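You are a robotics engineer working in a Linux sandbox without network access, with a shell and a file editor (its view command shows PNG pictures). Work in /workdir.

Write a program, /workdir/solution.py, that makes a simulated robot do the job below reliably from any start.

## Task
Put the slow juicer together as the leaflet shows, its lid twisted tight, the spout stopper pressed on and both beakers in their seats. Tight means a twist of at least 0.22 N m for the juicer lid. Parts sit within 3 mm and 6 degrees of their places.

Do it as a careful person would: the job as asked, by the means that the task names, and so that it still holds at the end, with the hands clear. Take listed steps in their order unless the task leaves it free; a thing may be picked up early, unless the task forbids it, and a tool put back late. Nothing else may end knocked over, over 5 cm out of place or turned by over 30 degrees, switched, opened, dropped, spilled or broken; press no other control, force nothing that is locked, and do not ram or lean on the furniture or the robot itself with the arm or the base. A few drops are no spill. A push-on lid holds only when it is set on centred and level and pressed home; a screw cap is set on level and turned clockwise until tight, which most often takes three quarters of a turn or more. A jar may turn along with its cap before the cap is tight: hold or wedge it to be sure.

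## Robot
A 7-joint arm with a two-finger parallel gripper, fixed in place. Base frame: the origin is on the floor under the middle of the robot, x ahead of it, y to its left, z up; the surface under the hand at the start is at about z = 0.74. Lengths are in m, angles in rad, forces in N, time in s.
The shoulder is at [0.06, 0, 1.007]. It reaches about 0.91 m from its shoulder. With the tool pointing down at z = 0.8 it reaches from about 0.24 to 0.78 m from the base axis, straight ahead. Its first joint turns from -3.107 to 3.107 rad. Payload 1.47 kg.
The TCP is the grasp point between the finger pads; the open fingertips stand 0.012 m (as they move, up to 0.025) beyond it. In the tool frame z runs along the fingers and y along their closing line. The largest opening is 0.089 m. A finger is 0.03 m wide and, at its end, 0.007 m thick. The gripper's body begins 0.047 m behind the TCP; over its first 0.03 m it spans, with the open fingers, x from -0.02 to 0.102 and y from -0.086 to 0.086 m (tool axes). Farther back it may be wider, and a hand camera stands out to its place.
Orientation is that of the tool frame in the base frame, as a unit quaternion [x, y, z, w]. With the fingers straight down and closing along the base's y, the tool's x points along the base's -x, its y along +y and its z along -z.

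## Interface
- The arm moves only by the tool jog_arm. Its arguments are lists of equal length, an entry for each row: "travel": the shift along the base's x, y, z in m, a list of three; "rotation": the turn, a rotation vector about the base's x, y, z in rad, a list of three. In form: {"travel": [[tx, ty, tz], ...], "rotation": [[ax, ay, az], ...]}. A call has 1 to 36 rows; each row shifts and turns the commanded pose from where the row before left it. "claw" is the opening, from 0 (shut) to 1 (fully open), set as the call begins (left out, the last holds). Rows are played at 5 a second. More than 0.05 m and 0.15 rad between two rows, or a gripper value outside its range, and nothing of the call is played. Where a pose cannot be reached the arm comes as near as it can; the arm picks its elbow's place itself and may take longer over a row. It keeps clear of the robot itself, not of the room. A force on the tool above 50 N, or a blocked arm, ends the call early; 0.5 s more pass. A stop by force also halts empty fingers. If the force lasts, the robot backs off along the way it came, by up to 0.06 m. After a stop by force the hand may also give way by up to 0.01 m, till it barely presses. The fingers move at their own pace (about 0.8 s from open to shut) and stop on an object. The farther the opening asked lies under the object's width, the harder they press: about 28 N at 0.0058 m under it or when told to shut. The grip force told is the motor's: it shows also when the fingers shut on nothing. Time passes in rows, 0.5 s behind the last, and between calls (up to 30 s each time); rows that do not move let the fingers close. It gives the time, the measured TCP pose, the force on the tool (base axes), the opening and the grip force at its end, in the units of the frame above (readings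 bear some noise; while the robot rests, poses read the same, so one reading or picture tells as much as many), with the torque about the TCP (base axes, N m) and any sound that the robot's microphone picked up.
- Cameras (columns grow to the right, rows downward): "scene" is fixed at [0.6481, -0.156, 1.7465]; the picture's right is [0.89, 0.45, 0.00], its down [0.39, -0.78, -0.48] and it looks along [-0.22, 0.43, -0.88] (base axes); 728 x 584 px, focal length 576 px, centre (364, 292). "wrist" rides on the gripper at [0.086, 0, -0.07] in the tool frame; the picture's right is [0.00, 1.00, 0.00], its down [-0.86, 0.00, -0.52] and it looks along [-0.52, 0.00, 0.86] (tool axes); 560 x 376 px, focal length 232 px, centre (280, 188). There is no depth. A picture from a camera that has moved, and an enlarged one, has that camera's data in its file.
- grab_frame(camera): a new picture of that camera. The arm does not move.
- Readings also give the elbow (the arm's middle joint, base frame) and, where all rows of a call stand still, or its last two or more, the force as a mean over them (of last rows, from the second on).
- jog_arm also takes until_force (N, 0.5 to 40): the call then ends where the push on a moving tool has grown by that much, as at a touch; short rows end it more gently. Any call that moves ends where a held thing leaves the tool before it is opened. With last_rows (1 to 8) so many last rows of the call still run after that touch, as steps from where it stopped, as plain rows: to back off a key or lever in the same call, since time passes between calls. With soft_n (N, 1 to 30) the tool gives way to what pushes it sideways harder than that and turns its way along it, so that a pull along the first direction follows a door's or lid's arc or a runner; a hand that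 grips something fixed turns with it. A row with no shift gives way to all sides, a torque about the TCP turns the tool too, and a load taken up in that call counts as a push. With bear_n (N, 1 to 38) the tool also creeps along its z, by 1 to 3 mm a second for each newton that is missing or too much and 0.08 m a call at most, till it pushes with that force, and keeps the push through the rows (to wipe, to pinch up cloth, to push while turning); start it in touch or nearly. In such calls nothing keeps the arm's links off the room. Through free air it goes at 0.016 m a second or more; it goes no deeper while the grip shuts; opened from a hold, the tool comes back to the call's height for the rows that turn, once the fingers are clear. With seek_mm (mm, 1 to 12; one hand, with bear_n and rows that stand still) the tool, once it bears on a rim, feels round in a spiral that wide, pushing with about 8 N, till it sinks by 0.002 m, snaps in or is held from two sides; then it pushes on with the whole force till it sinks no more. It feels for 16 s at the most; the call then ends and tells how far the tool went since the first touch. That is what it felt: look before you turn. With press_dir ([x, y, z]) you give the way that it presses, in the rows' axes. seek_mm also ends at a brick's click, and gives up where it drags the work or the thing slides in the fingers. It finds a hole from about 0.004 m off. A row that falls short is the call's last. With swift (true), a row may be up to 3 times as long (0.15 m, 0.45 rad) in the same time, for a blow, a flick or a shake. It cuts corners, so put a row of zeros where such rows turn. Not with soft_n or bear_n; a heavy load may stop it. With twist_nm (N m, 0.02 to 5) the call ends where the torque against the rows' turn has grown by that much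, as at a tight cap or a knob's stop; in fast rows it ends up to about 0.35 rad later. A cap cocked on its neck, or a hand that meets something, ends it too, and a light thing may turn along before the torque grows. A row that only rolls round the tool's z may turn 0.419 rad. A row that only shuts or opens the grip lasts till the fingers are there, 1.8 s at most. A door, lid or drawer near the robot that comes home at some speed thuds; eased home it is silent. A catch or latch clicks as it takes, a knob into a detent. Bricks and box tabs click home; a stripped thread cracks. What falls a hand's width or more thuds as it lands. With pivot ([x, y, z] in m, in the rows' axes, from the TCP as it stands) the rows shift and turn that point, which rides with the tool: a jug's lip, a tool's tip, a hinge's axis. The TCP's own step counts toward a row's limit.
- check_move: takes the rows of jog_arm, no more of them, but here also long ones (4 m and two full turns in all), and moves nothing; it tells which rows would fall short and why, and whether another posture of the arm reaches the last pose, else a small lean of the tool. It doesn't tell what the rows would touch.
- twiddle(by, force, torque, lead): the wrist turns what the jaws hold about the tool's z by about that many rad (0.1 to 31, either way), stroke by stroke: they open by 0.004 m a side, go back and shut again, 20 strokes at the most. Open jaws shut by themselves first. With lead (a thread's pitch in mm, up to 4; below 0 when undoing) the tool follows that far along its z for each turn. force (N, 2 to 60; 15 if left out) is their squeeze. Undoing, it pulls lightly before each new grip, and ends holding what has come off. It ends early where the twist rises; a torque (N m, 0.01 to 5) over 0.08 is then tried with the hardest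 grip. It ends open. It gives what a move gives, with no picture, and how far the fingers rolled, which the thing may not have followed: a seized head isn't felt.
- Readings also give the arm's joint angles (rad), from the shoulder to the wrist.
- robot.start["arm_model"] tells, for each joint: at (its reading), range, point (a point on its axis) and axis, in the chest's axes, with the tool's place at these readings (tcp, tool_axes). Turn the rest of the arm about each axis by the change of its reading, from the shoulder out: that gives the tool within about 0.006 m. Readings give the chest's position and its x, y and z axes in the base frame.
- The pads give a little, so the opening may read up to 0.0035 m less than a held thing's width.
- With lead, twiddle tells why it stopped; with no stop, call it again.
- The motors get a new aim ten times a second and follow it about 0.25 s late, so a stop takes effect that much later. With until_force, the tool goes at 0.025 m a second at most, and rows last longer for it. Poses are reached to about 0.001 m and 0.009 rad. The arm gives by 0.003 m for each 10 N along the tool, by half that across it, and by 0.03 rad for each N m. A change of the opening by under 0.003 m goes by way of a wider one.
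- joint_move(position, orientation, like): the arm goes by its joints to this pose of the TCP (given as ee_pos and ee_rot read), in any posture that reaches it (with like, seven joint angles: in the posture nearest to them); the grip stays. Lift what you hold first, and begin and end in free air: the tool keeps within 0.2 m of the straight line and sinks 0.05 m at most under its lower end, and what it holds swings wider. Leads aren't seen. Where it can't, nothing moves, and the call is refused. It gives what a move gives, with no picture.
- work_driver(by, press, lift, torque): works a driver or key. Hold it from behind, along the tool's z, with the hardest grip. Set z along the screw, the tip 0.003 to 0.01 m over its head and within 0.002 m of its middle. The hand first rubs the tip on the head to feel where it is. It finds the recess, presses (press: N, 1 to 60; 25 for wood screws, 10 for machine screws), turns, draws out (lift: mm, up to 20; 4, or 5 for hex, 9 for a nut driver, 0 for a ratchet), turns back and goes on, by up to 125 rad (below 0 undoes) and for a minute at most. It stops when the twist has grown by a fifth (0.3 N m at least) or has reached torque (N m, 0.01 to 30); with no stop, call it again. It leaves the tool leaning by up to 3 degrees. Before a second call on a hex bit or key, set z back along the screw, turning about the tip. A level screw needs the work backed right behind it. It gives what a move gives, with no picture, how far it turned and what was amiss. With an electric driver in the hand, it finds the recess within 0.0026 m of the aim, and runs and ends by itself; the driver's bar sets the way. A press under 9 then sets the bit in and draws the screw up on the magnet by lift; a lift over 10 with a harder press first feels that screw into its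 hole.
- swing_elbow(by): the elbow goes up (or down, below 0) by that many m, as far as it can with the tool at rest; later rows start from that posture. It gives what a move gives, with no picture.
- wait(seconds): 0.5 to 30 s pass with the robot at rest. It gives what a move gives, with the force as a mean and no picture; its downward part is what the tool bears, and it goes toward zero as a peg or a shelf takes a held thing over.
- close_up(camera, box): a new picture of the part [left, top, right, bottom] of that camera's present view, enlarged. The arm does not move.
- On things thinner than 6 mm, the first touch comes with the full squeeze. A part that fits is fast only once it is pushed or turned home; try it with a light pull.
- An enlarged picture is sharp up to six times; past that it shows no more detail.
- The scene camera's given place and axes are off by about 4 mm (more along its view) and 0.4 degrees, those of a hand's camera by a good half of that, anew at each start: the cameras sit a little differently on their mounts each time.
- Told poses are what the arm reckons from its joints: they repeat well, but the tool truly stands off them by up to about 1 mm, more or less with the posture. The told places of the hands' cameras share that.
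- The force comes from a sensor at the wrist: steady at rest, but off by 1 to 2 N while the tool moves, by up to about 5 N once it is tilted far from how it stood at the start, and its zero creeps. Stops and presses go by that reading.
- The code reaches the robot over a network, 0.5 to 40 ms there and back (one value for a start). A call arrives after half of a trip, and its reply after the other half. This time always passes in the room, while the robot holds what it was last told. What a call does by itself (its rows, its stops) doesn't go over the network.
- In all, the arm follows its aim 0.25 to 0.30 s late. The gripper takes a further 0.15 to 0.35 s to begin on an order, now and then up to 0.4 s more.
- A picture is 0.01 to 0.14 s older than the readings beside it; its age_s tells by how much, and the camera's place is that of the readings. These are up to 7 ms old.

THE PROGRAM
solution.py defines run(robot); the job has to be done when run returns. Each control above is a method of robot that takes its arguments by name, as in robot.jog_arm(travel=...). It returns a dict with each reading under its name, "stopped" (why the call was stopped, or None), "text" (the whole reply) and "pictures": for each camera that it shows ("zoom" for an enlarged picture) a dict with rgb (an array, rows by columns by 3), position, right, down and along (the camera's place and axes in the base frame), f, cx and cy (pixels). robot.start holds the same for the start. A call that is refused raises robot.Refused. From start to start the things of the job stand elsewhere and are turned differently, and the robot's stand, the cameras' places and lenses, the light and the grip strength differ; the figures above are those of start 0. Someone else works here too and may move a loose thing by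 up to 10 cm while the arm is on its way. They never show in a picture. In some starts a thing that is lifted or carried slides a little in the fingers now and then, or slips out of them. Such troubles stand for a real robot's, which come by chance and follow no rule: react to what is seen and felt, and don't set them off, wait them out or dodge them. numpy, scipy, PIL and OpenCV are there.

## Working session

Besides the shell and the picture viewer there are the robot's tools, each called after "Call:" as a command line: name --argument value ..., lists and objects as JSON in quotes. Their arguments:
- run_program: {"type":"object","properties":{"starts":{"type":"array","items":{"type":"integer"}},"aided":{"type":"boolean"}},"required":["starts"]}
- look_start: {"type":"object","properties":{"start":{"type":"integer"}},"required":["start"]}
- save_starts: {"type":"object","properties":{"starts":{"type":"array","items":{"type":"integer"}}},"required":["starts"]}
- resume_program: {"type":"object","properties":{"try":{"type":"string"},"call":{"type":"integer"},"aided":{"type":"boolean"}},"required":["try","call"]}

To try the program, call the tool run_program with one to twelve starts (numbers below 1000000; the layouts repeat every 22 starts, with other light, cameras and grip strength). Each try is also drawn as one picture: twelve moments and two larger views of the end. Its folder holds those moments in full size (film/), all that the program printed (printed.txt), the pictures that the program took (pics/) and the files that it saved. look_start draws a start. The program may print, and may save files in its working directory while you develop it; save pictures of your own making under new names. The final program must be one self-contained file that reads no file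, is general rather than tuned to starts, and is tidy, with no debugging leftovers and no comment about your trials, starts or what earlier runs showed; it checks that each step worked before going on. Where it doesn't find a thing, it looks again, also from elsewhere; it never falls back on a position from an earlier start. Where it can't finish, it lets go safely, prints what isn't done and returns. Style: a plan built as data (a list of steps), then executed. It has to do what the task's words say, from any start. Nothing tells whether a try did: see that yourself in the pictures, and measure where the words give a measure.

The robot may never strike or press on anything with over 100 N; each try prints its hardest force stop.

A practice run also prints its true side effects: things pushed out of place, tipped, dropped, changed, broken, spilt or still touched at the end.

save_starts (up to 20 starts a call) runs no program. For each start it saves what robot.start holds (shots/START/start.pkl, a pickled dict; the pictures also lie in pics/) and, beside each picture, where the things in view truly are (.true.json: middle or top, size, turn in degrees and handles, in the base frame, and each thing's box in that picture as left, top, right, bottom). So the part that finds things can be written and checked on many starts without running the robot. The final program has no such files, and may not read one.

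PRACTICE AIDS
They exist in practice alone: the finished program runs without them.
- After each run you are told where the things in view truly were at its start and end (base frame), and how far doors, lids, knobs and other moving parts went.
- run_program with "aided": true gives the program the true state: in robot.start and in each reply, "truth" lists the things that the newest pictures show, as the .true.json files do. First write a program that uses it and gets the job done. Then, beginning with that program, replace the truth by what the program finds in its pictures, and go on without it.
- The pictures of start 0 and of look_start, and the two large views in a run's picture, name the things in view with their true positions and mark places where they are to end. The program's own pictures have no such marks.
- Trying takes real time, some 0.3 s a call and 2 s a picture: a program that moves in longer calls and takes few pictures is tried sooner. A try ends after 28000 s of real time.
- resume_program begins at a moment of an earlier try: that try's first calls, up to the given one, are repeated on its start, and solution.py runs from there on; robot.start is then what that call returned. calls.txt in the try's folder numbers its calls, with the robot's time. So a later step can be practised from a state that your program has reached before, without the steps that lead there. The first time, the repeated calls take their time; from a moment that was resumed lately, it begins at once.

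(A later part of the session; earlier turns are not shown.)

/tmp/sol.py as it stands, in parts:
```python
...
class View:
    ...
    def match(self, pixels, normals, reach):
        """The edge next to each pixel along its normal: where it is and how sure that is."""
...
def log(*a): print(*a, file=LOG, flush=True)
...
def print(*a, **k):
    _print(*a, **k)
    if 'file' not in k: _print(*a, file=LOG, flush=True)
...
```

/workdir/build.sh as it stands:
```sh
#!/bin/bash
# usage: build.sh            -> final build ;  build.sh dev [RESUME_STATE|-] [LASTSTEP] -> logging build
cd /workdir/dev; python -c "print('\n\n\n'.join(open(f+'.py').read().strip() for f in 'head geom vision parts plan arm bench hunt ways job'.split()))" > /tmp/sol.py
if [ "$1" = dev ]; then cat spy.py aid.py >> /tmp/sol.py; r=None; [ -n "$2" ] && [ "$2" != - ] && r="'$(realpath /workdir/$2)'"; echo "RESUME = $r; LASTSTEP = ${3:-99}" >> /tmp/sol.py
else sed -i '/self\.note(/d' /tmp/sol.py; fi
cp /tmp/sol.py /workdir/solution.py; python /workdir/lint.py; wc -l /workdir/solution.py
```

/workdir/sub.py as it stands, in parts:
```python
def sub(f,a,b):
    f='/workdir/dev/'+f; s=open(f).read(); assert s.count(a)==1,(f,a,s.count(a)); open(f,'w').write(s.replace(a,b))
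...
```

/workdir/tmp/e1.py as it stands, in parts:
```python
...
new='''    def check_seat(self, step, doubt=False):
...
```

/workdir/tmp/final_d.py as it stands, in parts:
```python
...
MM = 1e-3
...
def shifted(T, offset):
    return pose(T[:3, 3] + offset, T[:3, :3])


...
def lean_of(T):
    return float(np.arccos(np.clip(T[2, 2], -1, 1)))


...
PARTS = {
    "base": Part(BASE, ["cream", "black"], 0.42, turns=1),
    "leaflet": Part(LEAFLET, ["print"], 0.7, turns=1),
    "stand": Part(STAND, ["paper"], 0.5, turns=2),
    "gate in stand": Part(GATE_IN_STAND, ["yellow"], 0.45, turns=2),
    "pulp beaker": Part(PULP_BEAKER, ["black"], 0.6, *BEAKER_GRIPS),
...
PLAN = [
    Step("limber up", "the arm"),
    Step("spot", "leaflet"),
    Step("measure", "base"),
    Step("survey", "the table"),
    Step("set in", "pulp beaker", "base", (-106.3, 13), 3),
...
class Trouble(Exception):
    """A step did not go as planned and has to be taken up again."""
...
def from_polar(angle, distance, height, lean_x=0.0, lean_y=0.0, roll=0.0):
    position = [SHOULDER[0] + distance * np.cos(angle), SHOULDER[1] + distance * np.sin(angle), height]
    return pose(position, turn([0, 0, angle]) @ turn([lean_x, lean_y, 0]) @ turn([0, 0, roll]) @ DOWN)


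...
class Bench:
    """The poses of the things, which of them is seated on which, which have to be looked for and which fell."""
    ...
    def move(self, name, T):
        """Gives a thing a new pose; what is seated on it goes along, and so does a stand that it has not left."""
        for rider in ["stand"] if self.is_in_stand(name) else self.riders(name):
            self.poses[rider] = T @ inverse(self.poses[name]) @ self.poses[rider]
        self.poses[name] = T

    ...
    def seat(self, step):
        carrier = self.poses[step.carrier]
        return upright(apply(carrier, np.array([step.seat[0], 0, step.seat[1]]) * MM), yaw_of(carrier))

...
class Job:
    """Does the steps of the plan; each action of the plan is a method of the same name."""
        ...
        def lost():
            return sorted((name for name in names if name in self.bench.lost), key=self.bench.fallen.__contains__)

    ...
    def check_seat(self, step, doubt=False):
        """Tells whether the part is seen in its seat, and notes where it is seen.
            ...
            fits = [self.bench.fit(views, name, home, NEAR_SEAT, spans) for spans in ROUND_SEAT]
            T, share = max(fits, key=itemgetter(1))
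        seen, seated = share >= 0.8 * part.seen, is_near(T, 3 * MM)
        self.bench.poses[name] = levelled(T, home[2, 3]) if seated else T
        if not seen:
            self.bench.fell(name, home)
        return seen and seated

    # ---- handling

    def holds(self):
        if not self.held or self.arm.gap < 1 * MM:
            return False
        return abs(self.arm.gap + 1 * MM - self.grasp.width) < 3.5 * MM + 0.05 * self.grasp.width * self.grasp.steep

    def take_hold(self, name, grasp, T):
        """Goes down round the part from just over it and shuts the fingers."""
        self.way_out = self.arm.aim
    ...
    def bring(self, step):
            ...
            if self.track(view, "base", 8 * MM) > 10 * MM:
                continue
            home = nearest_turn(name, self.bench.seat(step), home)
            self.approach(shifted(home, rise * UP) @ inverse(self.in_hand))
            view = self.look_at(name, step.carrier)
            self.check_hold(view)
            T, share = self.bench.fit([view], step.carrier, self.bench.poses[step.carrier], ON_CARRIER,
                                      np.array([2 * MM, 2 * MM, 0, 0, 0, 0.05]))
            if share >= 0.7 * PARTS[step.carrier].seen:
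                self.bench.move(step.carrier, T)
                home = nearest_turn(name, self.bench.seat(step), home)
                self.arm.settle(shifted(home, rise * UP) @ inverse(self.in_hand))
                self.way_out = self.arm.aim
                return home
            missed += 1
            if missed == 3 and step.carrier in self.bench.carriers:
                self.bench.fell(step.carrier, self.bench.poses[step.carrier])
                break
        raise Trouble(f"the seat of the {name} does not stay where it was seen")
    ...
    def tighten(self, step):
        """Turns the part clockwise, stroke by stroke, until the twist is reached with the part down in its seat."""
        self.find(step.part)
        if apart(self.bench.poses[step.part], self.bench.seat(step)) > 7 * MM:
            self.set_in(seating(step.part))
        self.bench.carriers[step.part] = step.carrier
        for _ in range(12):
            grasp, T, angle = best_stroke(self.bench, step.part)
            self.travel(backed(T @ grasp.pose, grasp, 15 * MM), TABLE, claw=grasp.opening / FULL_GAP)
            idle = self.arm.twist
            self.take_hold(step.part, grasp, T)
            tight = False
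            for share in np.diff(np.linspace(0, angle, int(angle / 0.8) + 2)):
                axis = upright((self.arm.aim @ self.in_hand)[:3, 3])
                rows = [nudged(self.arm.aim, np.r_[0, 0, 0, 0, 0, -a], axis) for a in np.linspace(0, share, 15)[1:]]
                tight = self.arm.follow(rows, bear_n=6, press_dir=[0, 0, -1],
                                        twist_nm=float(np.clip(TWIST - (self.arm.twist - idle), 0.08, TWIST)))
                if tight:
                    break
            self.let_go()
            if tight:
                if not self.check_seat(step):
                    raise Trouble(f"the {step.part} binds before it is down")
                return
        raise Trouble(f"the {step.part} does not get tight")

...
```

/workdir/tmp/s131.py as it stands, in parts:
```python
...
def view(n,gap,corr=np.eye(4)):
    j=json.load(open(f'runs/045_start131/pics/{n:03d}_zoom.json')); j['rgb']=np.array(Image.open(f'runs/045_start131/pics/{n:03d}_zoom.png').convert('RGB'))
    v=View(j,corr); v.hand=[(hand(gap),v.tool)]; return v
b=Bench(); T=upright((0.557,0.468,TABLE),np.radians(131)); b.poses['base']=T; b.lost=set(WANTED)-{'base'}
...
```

```bash
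cd /workdir; cat > tmp/st14.py <<'E'
import glob,re,numpy as np
rows=[]
for f in sorted(glob.glob('runs/0[2-4]*/log.txt')):
    if int(f[5:8])<21: continue
    step=None
    for l in open(f):
        if l.startswith('== '): step=int(l.split()[1])
        m=re.match(r'  fit\d+ (bowl|lid|hopper|basket|juice beaker) ([\d.]+) d \[([^\]]*)\].*err \[([^\]]*)\]',l)
        if m and step is not None:
            car={6:'juice beaker',8:'bowl',9:'bowl',10:'bowl',11:'bowl',12:'bowl',13:'basket',14:'bowl',16:'lid',17:'hopper'}.get(step)
            if car==m[1]: rows.append((step,float(m[2]),np.hypot(*map(float,m[3].split()[:2])),np.hypot(*map(float,m[4].split()[:2])),f[5:16]))
for s in sorted({r[0] for r in rows}):
    a=np.array([r[1:4] for r in rows if r[0]==s]); print(s,len(a),'share',np.percentile(a[:,0],[0,10,50]).round(2),'shift',np.percentile(a[:,1],[50,90,100]).round(1),'err',np.percentile(a[:,2],[50,90,100]).round(1))
for r in rows:
    if r[0] in(14,16): print(r[0],r[4],r[1],round(r[2],1),round(r[3],1),end=' | ')
E
python tmp/st14.py
```

```text
6 86 share [0.56 0.61 0.66] shift [0.4 0.8 2.8] err [1.  1.7 2.2]
8 62 share [0.5  0.59 0.63] shift [0.5 1.  1.7] err [1.1 1.6 3.1]
9 62 share [0.4  0.45 0.5 ] shift [1.1 2.  2.4] err [1.  1.9 3.1]
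10 59 share [0.49 0.51 0.53] shift [0.9 1.3 1.6] err [1.  1.7 2.8]
11 56 share [0.4  0.43 0.49] shift [0.6 1.1 1.6] err [1.  1.6 3. ]
12 54 share [0.36 0.41 0.46] shift [0.4 0.8 1.2] err [1.  1.8 2.8]
13 52 share [0.58 0.62 0.68] shift [0.3 0.6 1. ] err [0.9 1.7 2.9]
14 33 share [0.28 0.34 0.41] shift [0.3 0.7 1.3] err [1.  1.7 2.9]
16 32 share [0.43 0.46 0.49] shift [0.5 0.8 1.3] err [1.2 2.  2.6]
17 28 share [0.92 0.93 0.96] shift [0.7 1.3 2. ] err [1.  1.9 2.4]
14 021_start15 0.46 0.4 1.0 | 16 021_start15 0.57 0.7 1.1 | 16 021_start15 0.59 0.3 1.1 | 14 021_start23 0.41 0.1 1.5 | 16 021_start23 0.54 0.4 0.2 | 14 021_start24 0.38 0.2 0.9 | 16 021_start24 0.46 0.8 0.2 | 16 021_start24 0.46 0.6 0.6 | 14 021_start25 0.37 0.4 0.8 | 16 021_start25 0.44 0.5 0.9 | 14 021_start26 0.34 0.4 0.8 | 16 021_start26 0.54 0.5 1.7 | 14 021_start27 0.41 0.3 0.3 | 16 021_start27 0.56 0.6 0.4 | 14 022_start28 0.43 0.3 0.4 | 14 022_start29 0.35 0.0 1.3 | 16 022_start29 0.43 0.7 1.2 | 14 022_start30 0.37 1.2 1.6 | 14 022_start44 0.44 0.1 0.8 | 14 023_start35 0.37 0.4 0.9 | 16 023_start35 0.55 0.6 0.6 | 14 023_start36 0.4 0.3 1.7 | 16 023_start36 0.51 0.3 0.4 | 14 023_start37 0.36 0.1 0.4 | 16 023_start37 0.47 0.6 1.0 | 14 023_start40 0.39 0.4 0.3 | 16 023_start40 0.52 0.5 1.5 | 14 023_start41 0.42 0.1 1.5 | 16 023_start41 0.52 0.8 1.8 | 14 023_start45 0.4 0.4 0.5 | 16 023_start45 0.49 0.1 1.5 | 14 024_start47 0.39 0.3 0.1 | 16 024_start47 0.49 0.5 1.1 | 14 024_start50 0.42 0.7 1.2 | 16 024_start50 0.49 0.5 1.4 | 14 024_start51 0.28 0.4 1.7 | 14 025_start54 0.29 1.3 1.3 | 16 025_start54 0.48 0.7 1.6 | 14 025_start56 0.42 0.1 1.7 | 16 025_start56 0.48 0.5 2.4 | 14 025_start57 0.43 0.2 1.1 | 16 025_start57 0.48 1.3 1.3 | 14 025_start58 0.42 0.1 1.9 | 16 025_start58 0.56 0.4 1.5 | 14 026_start61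 0.39 0.8 0.4 | 16 026_start61 0.48 0.5 1.3 | 14 026_start62 0.47 0.1 2.9 | 16 026_start62 0.52 0.1 0.8 | 14 026_start63 0.45 0.2 2.6 | 16 026_start63 0.58 0.3 1.9 | 14 026_start66 0.48 0.3 0.5 | 16 026_start66 0.49 0.1 1.5 | 14 026_start67 0.43 0.1 0.5 | 16 026_start67 0.49 0.2 2.1 | 14 026_start68 0.47 0.4 0.6 | 16 026_start68 0.56 0.4 1.4 | 14 031_start20 0.43 0.6 1.6 | 16 031_start20 0.43 0.6 2.0 | 14 031_start73 0.37 0.2 1.3 | 16 031_start73 0.51 0.5 0.6 | 14 031_start77 0.43 0.2 0.9 | 16 031_start77 0.6 0.2 0.7 | 14 031_start85 0.34 0.4 1.5 | 16 031_start85 0.49 0.7 2.6 | 16 031_start85 0.46 1.0 0.7 | 
```

```bash
cd /workdir; cp -r dev dev_ctx13; cat > tmp/e2.py <<'E'
from sub import *
sub('job.py','''            if share >= 0.7 * PARTS[step.carrier].seen:
                self.bench.move(step.carrier, T)
                home =''','''            if share >= PARTS[step.carrier].seen:
                self.bench.move(step.carrier, T)
            if share >= 0.7 * PARTS[step.carrier].seen:
                home =''')
sub('job.py','''    # ---- handling
''','''    def is_screwed_down(self, step):
        """The thread centres a part, so it is enough that it is seen level and at the height of its seat."""
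        if self.check_seat(step):
            return True
        T, home = self.bench.poses[step.part], self.bench.seat(step)
        return step.part not in self.bench.lost and abs(T[2, 3] - home[2, 3]) < 1.5 * MM and lean_of(T) < 0.03

    # ---- handling
''')
sub('job.py','''                if not self.check_seat(step):
                    raise Trouble(f"the {step.part} binds''','''                if not self.is_screwed_down(step):
                    raise Trouble(f"the {step.part} binds''')
E
PYTHONPATH=. python tmp/e2.py; ./build.sh; awk 'length>120' solution.py; cp solution.py tmp/final_e.py; diff tmp/final_d.py tmp/final_e.py
cat > tmp/s131c.py <<'E'
exec(open('/workdir/tmp/s131.py').read().split("ims=[]")[0])
class A:
    aim=from_polar(0.7,0.6,1.1)
for shift,dz in ((0,0),(1.5,0),(0,-3)):
    B=Bench(); B.__dict__.update({k:copy(v) for k,v in b.__dict__.items()}); B.lost.discard('lid')
    B.move('bowl',shifted(B.poses['bowl'],[0,-shift*MM,dz*MM])); B.poses['lid']=B.seat(PLAN[15]); B.carriers['lid']='bowl'
    j=Job.__new__(Job); j.bench=B; j.arm=A(); j.note=lambda *a:None; V=iter([view(430,.054,corr),view(433,.054,corr)])
    j.look_at=lambda *a,**k:next(V); j.hover=lambda *a,**k:None
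    print(shift,dz,j.is_screwed_down(PLAN[15]),(B.poses['lid']-B.seat(PLAN[15]))[:3,3]*1e3)
E
python tmp/s131c.py
```

```text
2074 /workdir/solution.py
1749a1750,1756
>     def is_screwed_down(self, step):
>         """The thread centres a part, so it is enough that it is seen level and at the height of its seat."""
>         if self.check_seat(step):
>             return True
>         T, home = self.bench.poses[step.part], self.bench.seat(step)
>         return step.part not in self.bench.lost and abs(T[2, 3] - home[2, 3]) < 1.5 * MM and lean_of(T) < 0.03
> 
1865c1872
<             if share >= 0.7 * PARTS[step.carrier].seen:
---
>             if share >= PARTS[step.carrier].seen:
1866a1874
>             if share >= 0.7 * PARTS[step.carrier].seen:
2028c2036
<                 if not self.check_seat(step):
---
>                 if not self.is_screwed_down(step):
[0.7, 0.79, 0.8, 0.7]
0.0002285384633057969 [ 1.18 -0.06 -1.36] [557.33 467.4  739.98] 130.60873988855008
bowl [ 0.97 -2.31 -0.06] 0.3327103555202484
0 0 True [-1.09  1.88  0.  ]
1.5 0 True [-1.09  3.43  0.17]
0 -3 False [-1.11  1.85  3.04]
```

Call:
run_program --starts '[132,133,134,135,136,137,138,139]'

```text
start 132: the program ran to its end; ended at 626 s after 393 calls; force stops 0; side effects: none; picture: runs/046_start132/film.png
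truly, at the start (base frame, m): juicer base middle [0.408, 0.485, 0.815], turned 143.0 degrees; juice beaker middle [0.076, 0.801, 0.78], turned -113.0 degrees; pulp beaker middle [0.691, 0.026, 0.78], turned -23.0 degrees; juice sieve middle [0.2, 0.359, 0.755], turned 164.0 degrees; juicer bowl middle [0.272, 0.785, 0.767], turned 44.0 degrees; pulp gate middle [0.32, 0.373, 0.762], turned -12.0 degrees; sealing ring middle [0.337, 0.286, 0.746], turned 58.0 degrees; wiper cage middle [0.63, 0.34, 0.773], turned 34.0 degrees; strainer basket middle [0.574, 0.198, 0.781], turned -15.0 degrees; juicer auger middle [0.803, 0.219, 0.782], turned 117.0 degrees; feed hopper middle [-0.01, 0.704, 0.76], turned -136.0 degrees; food pusher middle [0.449, 0.234, 0.783], turned -171.0 degrees; spout stopper middle [0.339, 0.215, 0.75], turned 170.0 degrees; juicer lid middle [0.127, 0.552, 0.79], turned 50.0 degrees; small drying stand middle [0.32, 0.373, 0.746], turned -12.0 degrees
truly, at the end (base frame, m): juicer base middle [0.408, 0.485, 0.815], turned 143.0 degrees; juice beaker middle [0.323, 0.551, 0.793], turned 150.0 degrees; pulp beaker middle [0.493, 0.422, 0.793], turned -45.0 degrees; juice sieve middle [0.324, 0.551, 0.83], turned -158.0 degrees; juicer bowl middle [0.406, 0.487, 0.882], turned 142.0 degrees; pulp gate middle [0.476, 0.433, 0.877], turned -128.0 degrees; wiper cage middle [0.407, 0.486, 0.893], turned 56.0 degrees; strainer basket middle [0.407, 0.486, 0.901], turned 23.0 degrees; juicer auger middle [0.407, 0.484, 0.916], turned 155.0 degrees; feed hopper middle [0.408, 0.486, 1.008], turned -165.0 degrees; food pusher middle [0.407, 0.486, 1.004], turned -154.0 degrees; spout stopper middle [0.34, 0.537, 0.881], turned -92.0 degrees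; juicer lid middle [0.407, 0.486, 0.952], turned -162.0 degrees; small drying stand middle [0.32, 0.373, 0.746], turned -12.0 degrees
The juicer is put together.

start 133: the program ran to its end; ended at 683 s after 440 calls; force stops 0; side effects: none; picture: runs/046_start133/film.png
truly, at the start (base frame, m): juicer base middle [0.444, 0.395, 0.815], turned -40.0 degrees; juice beaker middle [0.143, 0.738, 0.78], turned -142.0 degrees; pulp beaker middle [0.518, 0.111, 0.78], turned -141.0 degrees; juice sieve middle [0.26, 0.358, 0.755], turned 179.0 degrees; juicer bowl middle [0.25, 0.617, 0.767], turned -51.0 degrees; pulp gate middle [0.382, 0.194, 0.762], turned -49.0 degrees; sealing ring middle [0.678, 0.315, 0.746], turned -88.0 degrees; wiper cage middle [0.783, 0.26, 0.773], turned -138.0 degrees; strainer basket middle [0.6, 0.203, 0.781], turned -117.0 degrees; juicer auger middle [0.562, 0.002, 0.782], turned 90.0 degrees; feed hopper middle [0.063, 0.597, 0.76], turned -150.0 degrees; food pusher middle [0.798, 0.097, 0.783], turned 17.0 degrees; spout stopper middle [0.457, 0.56, 0.75], turned 101.0 degrees; juicer lid middle [0.164, 0.477, 0.79], turned -144.0 degrees; small drying stand middle [0.382, 0.194, 0.746], turned -49.0 degrees
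truly, at the end (base frame, m): juicer base middle [0.445, 0.395, 0.815], turned -40.0 degrees; juice beaker middle [0.526, 0.326, 0.793], turned -152.0 degrees; pulp beaker middle [0.363, 0.463, 0.793], turned -50.0 degrees; juice sieve middle [0.527, 0.327, 0.83], turned 94.0 degrees; juicer bowl middle [0.446, 0.394, 0.882], turned -40.0 degrees; pulp gate middle [0.378, 0.452, 0.877], turned 50.0 degrees; wiper cage middle [0.444, 0.395, 0.893], turned -133.0 degrees; strainer basket middle [0.445, 0.394, 0.901], turned -83.0 degrees; juicer auger middle [0.445, 0.394, 0.916], turned 139.0 degrees; feed hopper middle [0.445, 0.395, 1.008], turned 165.0 degrees; food pusher middle [0.445, 0.395, 1.004], turned 47.0 degrees; spout stopper middle [0.509, 0.34, 0.881], turned -30.0 degrees; juicer lid middle [0.445, 0.395, 0.952], turned 15.0 degrees; small drying stand middle [0.381, 0.194, 0.746], turned -49.0 degrees
The juicer is put together.

start 134: the program ran to its end; ended at 643 s after 406 calls; force stops 0; side effects: none; picture: runs/046_start134/film.png
truly, at the start (base frame, m): juicer base middle [0.523, 0.393, 0.815], turned -30.0 degrees; juice beaker middle [0.165, 0.628, 0.78], turned -35.0 degrees; pulp beaker middle [0.779, 0.032, 0.78], turned 56.0 degrees; juice sieve middle [0.178, 0.411, 0.755], turned -50.0 degrees; juicer bowl middle [0.303, 0.723, 0.767], turned 105.0 degrees; pulp gate middle [0.402, 0.215, 0.762], turned -8.0 degrees; sealing ring middle [0.631, 0.162, 0.746], turned 126.0 degrees; wiper cage middle [0.828, 0.231, 0.773], turned -91.0 degrees; strainer basket middle [0.554, 0.129, 0.781], turned -131.0 degrees; juicer auger middle [0.7, -0.073, 0.782], turned -133.0 degrees; feed hopper middle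 [0.079, 0.527, 0.76], turned -48.0 degrees; food pusher middle [0.744, 0.106, 0.783], turned 44.0 degrees; spout stopper middle [0.315, 0.37, 0.75], turned -36.0 degrees; juicer lid middle [0.241, 0.531, 0.79], turned -45.0 degrees; small drying stand middle [0.402, 0.215, 0.746], turned -8.0 degrees
truly, at the end (base frame, m): juicer base middle [0.523, 0.393, 0.815], turned -30.0 degrees; pulp beaker middle [0.431, 0.447, 0.793], turned 71.0 degrees; juice sieve middle [0.616, 0.339, 0.83], turned -140.0 degrees; juicer bowl middle [0.524, 0.392, 0.882], turned -31.0 degrees; pulp gate middle [0.449, 0.438, 0.877], turned 59.0 degrees; wiper cage middle [0.522, 0.394, 0.893], turned -62.0 degrees; strainer basket middle [0.523, 0.393, 0.901], turned -102.0 degrees; juicer auger middle [0.523, 0.393, 0.916], turned -88.0 degrees; feed hopper middle [0.523, 0.393, 1.008], turned -133.0 degrees; food pusher middle [0.523, 0.393, 1.004], turned 63.0 degrees; juicer lid middle [0.523, 0.393, 0.952], turned 110.0 degrees; small drying stand middle [0.403, 0.215, 0.746], turned -8.0 degrees
The juicer is put together.

start 135: the program ran to its end; ended at 624 s after 395 calls; force stops 0; side effects: none; picture: runs/046_start135/film.png
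truly, at the start (base frame, m): juicer base middle [0.476, 0.466, 0.815], turned -55.0 degrees; juice beaker middle [0.205, 0.647, 0.78], turned 111.0 degrees; pulp beaker middle [0.754, -0.008, 0.78], turned -64.0 degrees; juice sieve middle [0.318, 0.384, 0.755], turned 131.0 degrees; juicer bowl middle [0.326, 0.738, 0.767], turned -32.0 degrees; pulp gate middle [0.419, 0.201, 0.762], turned -29.0 degrees; sealing ring middle [0.551, 0.198, 0.746], turned -63.0 degrees; wiper cage middle [0.741, 0.236, 0.773], turned -163.0 degrees; strainer basket middle [0.622, 0.145, 0.781], turned -150.0 degrees; juicer auger middle [0.621, 0.301, 0.782], turned -55.0 degrees; feed hopper middle [0.007, 0.66, 0.76], turned 113.0 degrees; food pusher middle [0.459, 0.268, 0.783], turned -54.0 degrees; spout stopper middle [0.394, 0.299, 0.75], turned -170.0 degrees; juicer lid middle [0.165, 0.461, 0.79], turned -61.0 degrees; small drying stand middle [0.419, 0.201, 0.746], turned -29.0 degrees
truly, at the end (base frame, m): juicer base middle [0.476, 0.466, 0.815], turned -55.0 degrees; juice beaker middle [0.537, 0.38, 0.793], turned -3.0 degrees; pulp beaker middle [0.414, 0.553, 0.793], turned 61.0 degrees; juice sieve middle [0.538, 0.38, 0.83], turned 166.0 degrees; juicer bowl middle [0.477, 0.465, 0.882], turned -56.0 degrees; pulp gate middle [0.428, 0.539, 0.877], turned 34.0 degrees; wiper cage middle [0.476, 0.466, 0.893], turned -99.0 degrees; strainer basket middle [0.475, 0.467, 0.901], turned -116.0 degrees; juicer auger middle [0.475, 0.467, 0.916], turned -35.0 degrees; feed hopper middle [0.475, 0.467, 1.008], turned 79.0 degrees; food pusher middle [0.475, 0.467, 1.004], turned -43.0 degrees; spout stopper middle [0.523, 0.396, 0.881], turned -61.0 degrees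; juicer lid middle [0.476, 0.467, 0.952], turned 98.0 degrees; small drying stand middle [0.418, 0.202, 0.746], turned -29.0 degrees
The juicer is put together.

start 136: the program ran to its end; ended at 666 s after 432 calls; force stops 0; side effects: none; picture: runs/046_start136/film.png
truly, at the start (base frame, m): juicer base middle [0.462, 0.378, 0.815], turned -45.0 degrees; juice beaker middle [0.137, 0.624, 0.78], turned -32.0 degrees; pulp beaker middle [0.66, -0.015, 0.78], turned -23.0 degrees; juice sieve middle [0.351, 0.247, 0.755], turned -59.0 degrees; juicer bowl middle [0.337, 0.657, 0.767], turned 53.0 degrees; pulp gate middle [0.446, 0.169, 0.762], turned -44.0 degrees; sealing ring middle [0.3, 0.364, 0.746], turned 54.0 degrees; wiper cage middle [0.818, 0.139, 0.773], turned 150.0 degrees; strainer basket middle [0.553, 0.135, 0.781], turned 7.0 degrees; juicer auger middle [0.433, 0.051, 0.782], turned 171.0 degrees; feed hopper middle [0.031, 0.561, 0.76], turned -17.0 degrees; food pusher middle [0.671, 0.227, 0.783], turned -91.0 degrees; spout stopper middle [0.603, 0.392, 0.75], turned 45.0 degrees; juicer lid middle [0.189, 0.434, 0.79], turned -47.0 degrees; small drying stand middle [0.446, 0.169, 0.746], turned -44.0 degrees
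truly, at the end (base frame, m): juicer base middle [0.462, 0.378, 0.815], turned -45.0 degrees; pulp beaker middle [0.387, 0.454, 0.793], turned 97.0 degrees; juice sieve middle [0.538, 0.304, 0.83], turned -89.0 degrees; juicer bowl middle [0.463, 0.377, 0.882], turned -46.0 degrees; pulp gate middle [0.402, 0.442, 0.877], turned 44.0 degrees; wiper cage middle [0.462, 0.378, 0.893], turned 149.0 degrees; strainer basket middle [0.462, 0.378, 0.901], turned 36.0 degrees; juicer auger middle [0.462, 0.378, 0.916], turned -160.0 degrees; feed hopper middle [0.462, 0.379, 1.008], turned -53.0 degrees; food pusher middle [0.462, 0.378, 1.004], turned -58.0 degrees; spout stopper middle [0.521, 0.317, 0.881], turned -2.0 degrees; juicer lid middle [0.462, 0.379, 0.952], turned 108.0 degrees; small drying stand middle [0.447, 0.168, 0.746], turned -44.0 degrees
The juicer is put together.

start 137: the program ran to its end; ended at 674 s after 431 calls; force stops 0; side effects: none; picture: runs/046_start137/film.png
truly, at the start (base frame, m): juicer base middle [0.432, 0.38, 0.815], turned -37.0 degrees; juice beaker middle [0.268, 0.62, 0.78], turned -28.0 degrees; pulp beaker middle [0.724, 0.054, 0.78], turned 17.0 degrees; juice sieve middle [0.218, 0.332, 0.755], turned 124.0 degrees; juicer bowl middle [0.395, 0.752, 0.767], turned -97.0 degrees; pulp gate middle [0.394, 0.243, 0.762], turned -53.0 degrees; sealing ring middle [0.543, 0.05, 0.746], turned 42.0 degrees; wiper cage middle [0.7, 0.269, 0.773], turned -149.0 degrees; strainer basket middle [0.614, 0.165, 0.781], turned -29.0 degrees; juicer auger middle [0.435, 0.051, 0.782], turned 158.0 degrees; feed hopper middle [0.069, 0.63, 0.76], turned 13.0 degrees; food pusher middle [0.405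, 0.157, 0.783], turned -11.0 degrees; spout stopper middle [0.294, 0.259, 0.75], turned -172.0 degrees; juicer lid middle [0.122, 0.436, 0.79], turned 136.0 degrees
truly, at the end (base frame, m): juicer base middle [0.432, 0.38, 0.815], turned -37.0 degrees; juice beaker middle [0.517, 0.316, 0.793], turned -125.0 degrees; pulp beaker middle [0.347, 0.444, 0.793], turned 144.0 degrees; juice sieve middle [0.517, 0.316, 0.83], turned 57.0 degrees; juicer bowl middle [0.434, 0.379, 0.882], turned -38.0 degrees; pulp gate middle [0.364, 0.435, 0.877], turned 52.0 degrees; wiper cage middle [0.432, 0.381, 0.893], turned -125.0 degrees; strainer basket middle [0.432, 0.381, 0.901], turned 8.0 degrees; juicer auger middle [0.432, 0.38, 0.916], turned -165.0 degrees; feed hopper middle [0.433, 0.381, 1.008], turned -22.0 degrees; food pusher middle [0.433, 0.381, 1.004], turned -2.0 degrees; spout stopper middle [0.499, 0.328, 0.881], turned 91.0 degrees; juicer lid middle [0.432, 0.381, 0.952], turned -62.0 degrees; small drying stand middle [0.394, 0.244, 0.746], turned -53.0 degrees
The juicer is put together.

start 138: the program ran to its end; ended at 616 s after 396 calls; force stops 0; side effects: none; picture: runs/046_start138/film.png
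truly, at the start (base frame, m): juicer base middle [0.481, 0.433, 0.815], turned -56.0 degrees; juice beaker middle [0.076, 0.775, 0.78], turned 53.0 degrees; pulp beaker middle [0.69, -0.046, 0.78], turned -147.0 degrees; juice sieve middle [0.427, 0.141, 0.755], turned 96.0 degrees; juicer bowl middle [0.281, 0.717, 0.767], turned 121.0 degrees; pulp gate middle [0.396, 0.26, 0.762], turned -47.0 degrees; sealing ring middle [0.747, 0.21, 0.746], turned -168.0 degrees; wiper cage middle [0.668, 0.298, 0.773], turned 130.0 degrees; strainer basket middle [0.566, 0.183, 0.781], turned -16.0 degrees; juicer auger middle [0.708, 0.132, 0.782], turned -68.0 degrees; feed hopper middle [0.113, 0.599, 0.76], turned -41.0 degrees; food pusher middle [0.613, 0.081, 0.783], turned 168.0 degrees; spout stopper middle [0.279, 0.301, 0.75], turned -87.0 degrees; juicer lid middle [0.221, 0.418, 0.79], turned -135.0 degrees; small drying stand middle [0.396, 0.26, 0.746], turned -47.0 degrees
truly, at the end (base frame, m): juicer base middle [0.481, 0.433, 0.815], turned -56.0 degrees; juice beaker middle [0.54, 0.345, 0.793], turned 57.0 degrees; pulp beaker middle [0.421, 0.522, 0.793], turned -37.0 degrees; juice sieve middle [0.54, 0.346, 0.83], turned 55.0 degrees; juicer bowl middle [0.482, 0.431, 0.882], turned -57.0 degrees; pulp gate middle [0.435, 0.506, 0.877], turned 33.0 degrees; wiper cage middle [0.482, 0.433, 0.893], turned 148.0 degrees; strainer basket middle [0.481, 0.433, 0.901], turned 16.0 degrees; juicer auger middle [0.48, 0.434, 0.916], turned -36.0 degrees; feed hopper middle [0.481, 0.433, 1.008], turned -63.0 degrees; food pusher middle [0.481, 0.433, 1.004], turned -169.0 degrees; spout stopper middle [0.527, 0.361, 0.881], turned -25.0 degrees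; juicer lid middle [0.481, 0.433, 0.952], turned 24.0 degrees; small drying stand middle [0.395, 0.26, 0.746], turned -47.0 degrees
The juicer is put together.

start 139: the program ran to its end; ended at 633 s after 402 calls; force stops 0; side effects: none; picture: runs/046_start139/film.png
truly, at the start (base frame, m): juicer base middle [0.476, 0.505, 0.815], turned -44.0 degrees; juice beaker middle [0.262, 0.669, 0.78], turned -105.0 degrees; pulp beaker middle [0.747, 0.074, 0.78], turned -21.0 degrees; juice sieve middle [0.275, 0.475, 0.755], turned -147.0 degrees; juicer bowl middle [0.203, 0.81, 0.767], turned 60.0 degrees; pulp gate middle [0.361, 0.41, 0.762], turned -27.0 degrees; sealing ring middle [0.378, 0.279, 0.746], turned -14.0 degrees; wiper cage middle [0.697, 0.325, 0.773], turned -69.0 degrees; strainer basket middle [0.619, 0.208, 0.781], turned 115.0 degrees; juicer auger middle [0.489, 0.177, 0.782], turned -130.0 degrees; feed hopper middle [0.028, 0.669, 0.76], turned 28.0 degrees; food pusher middle [0.446, 0.249, 0.783], turned -165.0 degrees; spout stopper middle [0.519, 0.254, 0.75], turned 147.0 degrees; juicer lid middle [0.165, 0.568, 0.79], turned -49.0 degrees; small drying stand middle [0.361, 0.41, 0.746], turned -27.0 degrees
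truly, at the end (base frame, m): juicer base middle [0.476, 0.505, 0.815], turned -44.0 degrees; juice beaker middle [0.553, 0.432, 0.793], turned -74.0 degrees; pulp beaker middle [0.399, 0.58, 0.793], turned -35.0 degrees; juice sieve middle [0.553, 0.432, 0.83], turned 139.0 degrees; juicer bowl middle [0.477, 0.504, 0.882], turned -45.0 degrees; pulp gate middle [0.414, 0.566, 0.877], turned 47.0 degrees; wiper cage middle [0.476, 0.505, 0.893], turned -39.0 degrees; strainer basket middle [0.476, 0.505, 0.901], turned 146.0 degrees; juicer auger middle [0.477, 0.505, 0.916], turned -100.0 degrees; feed hopper middle [0.475, 0.506, 1.008], turned 45.0 degrees; food pusher middle [0.475, 0.506, 1.004], turned -166.0 degrees; spout stopper middle [0.536, 0.445, 0.881], turned 72.0 degrees; juicer lid middle [0.476, 0.505, 0.952], turned 101.0 degrees; small drying stand middle [0.361, 0.41, 0.746], turned -27.0 degrees
The juicer is put together.
```

```bash
cd /workdir; python - <<'E'
from PIL import Image
import glob
out=[]
for s,ns in ((134,None),(136,None)):
    P=sorted(glob.glob(f'runs/046_start{s}/pics/*_zoom.png'))
    sel=[P[-1],P[-4],P[-9]]
    print(sel)
    out.append([Image.open(p).convert('RGB').resize((560,376)) for p in sel])
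W=Image.new('RGB',(1680,752))
for i,r in enumerate(out):
    for j,im in enumerate(r): W.paste(im,(560*j,376*i))
W.save('tmp/m134.png')
E
```

```text
['runs/046_start134/pics/440_zoom.png', 'runs/046_start134/pics/422_zoom.png', 'runs/046_start134/pics/394_zoom.png']
['runs/046_start136/pics/469_zoom.png', 'runs/046_start136/pics/457_zoom.png', 'runs/046_start136/pics/430_zoom.png']
```

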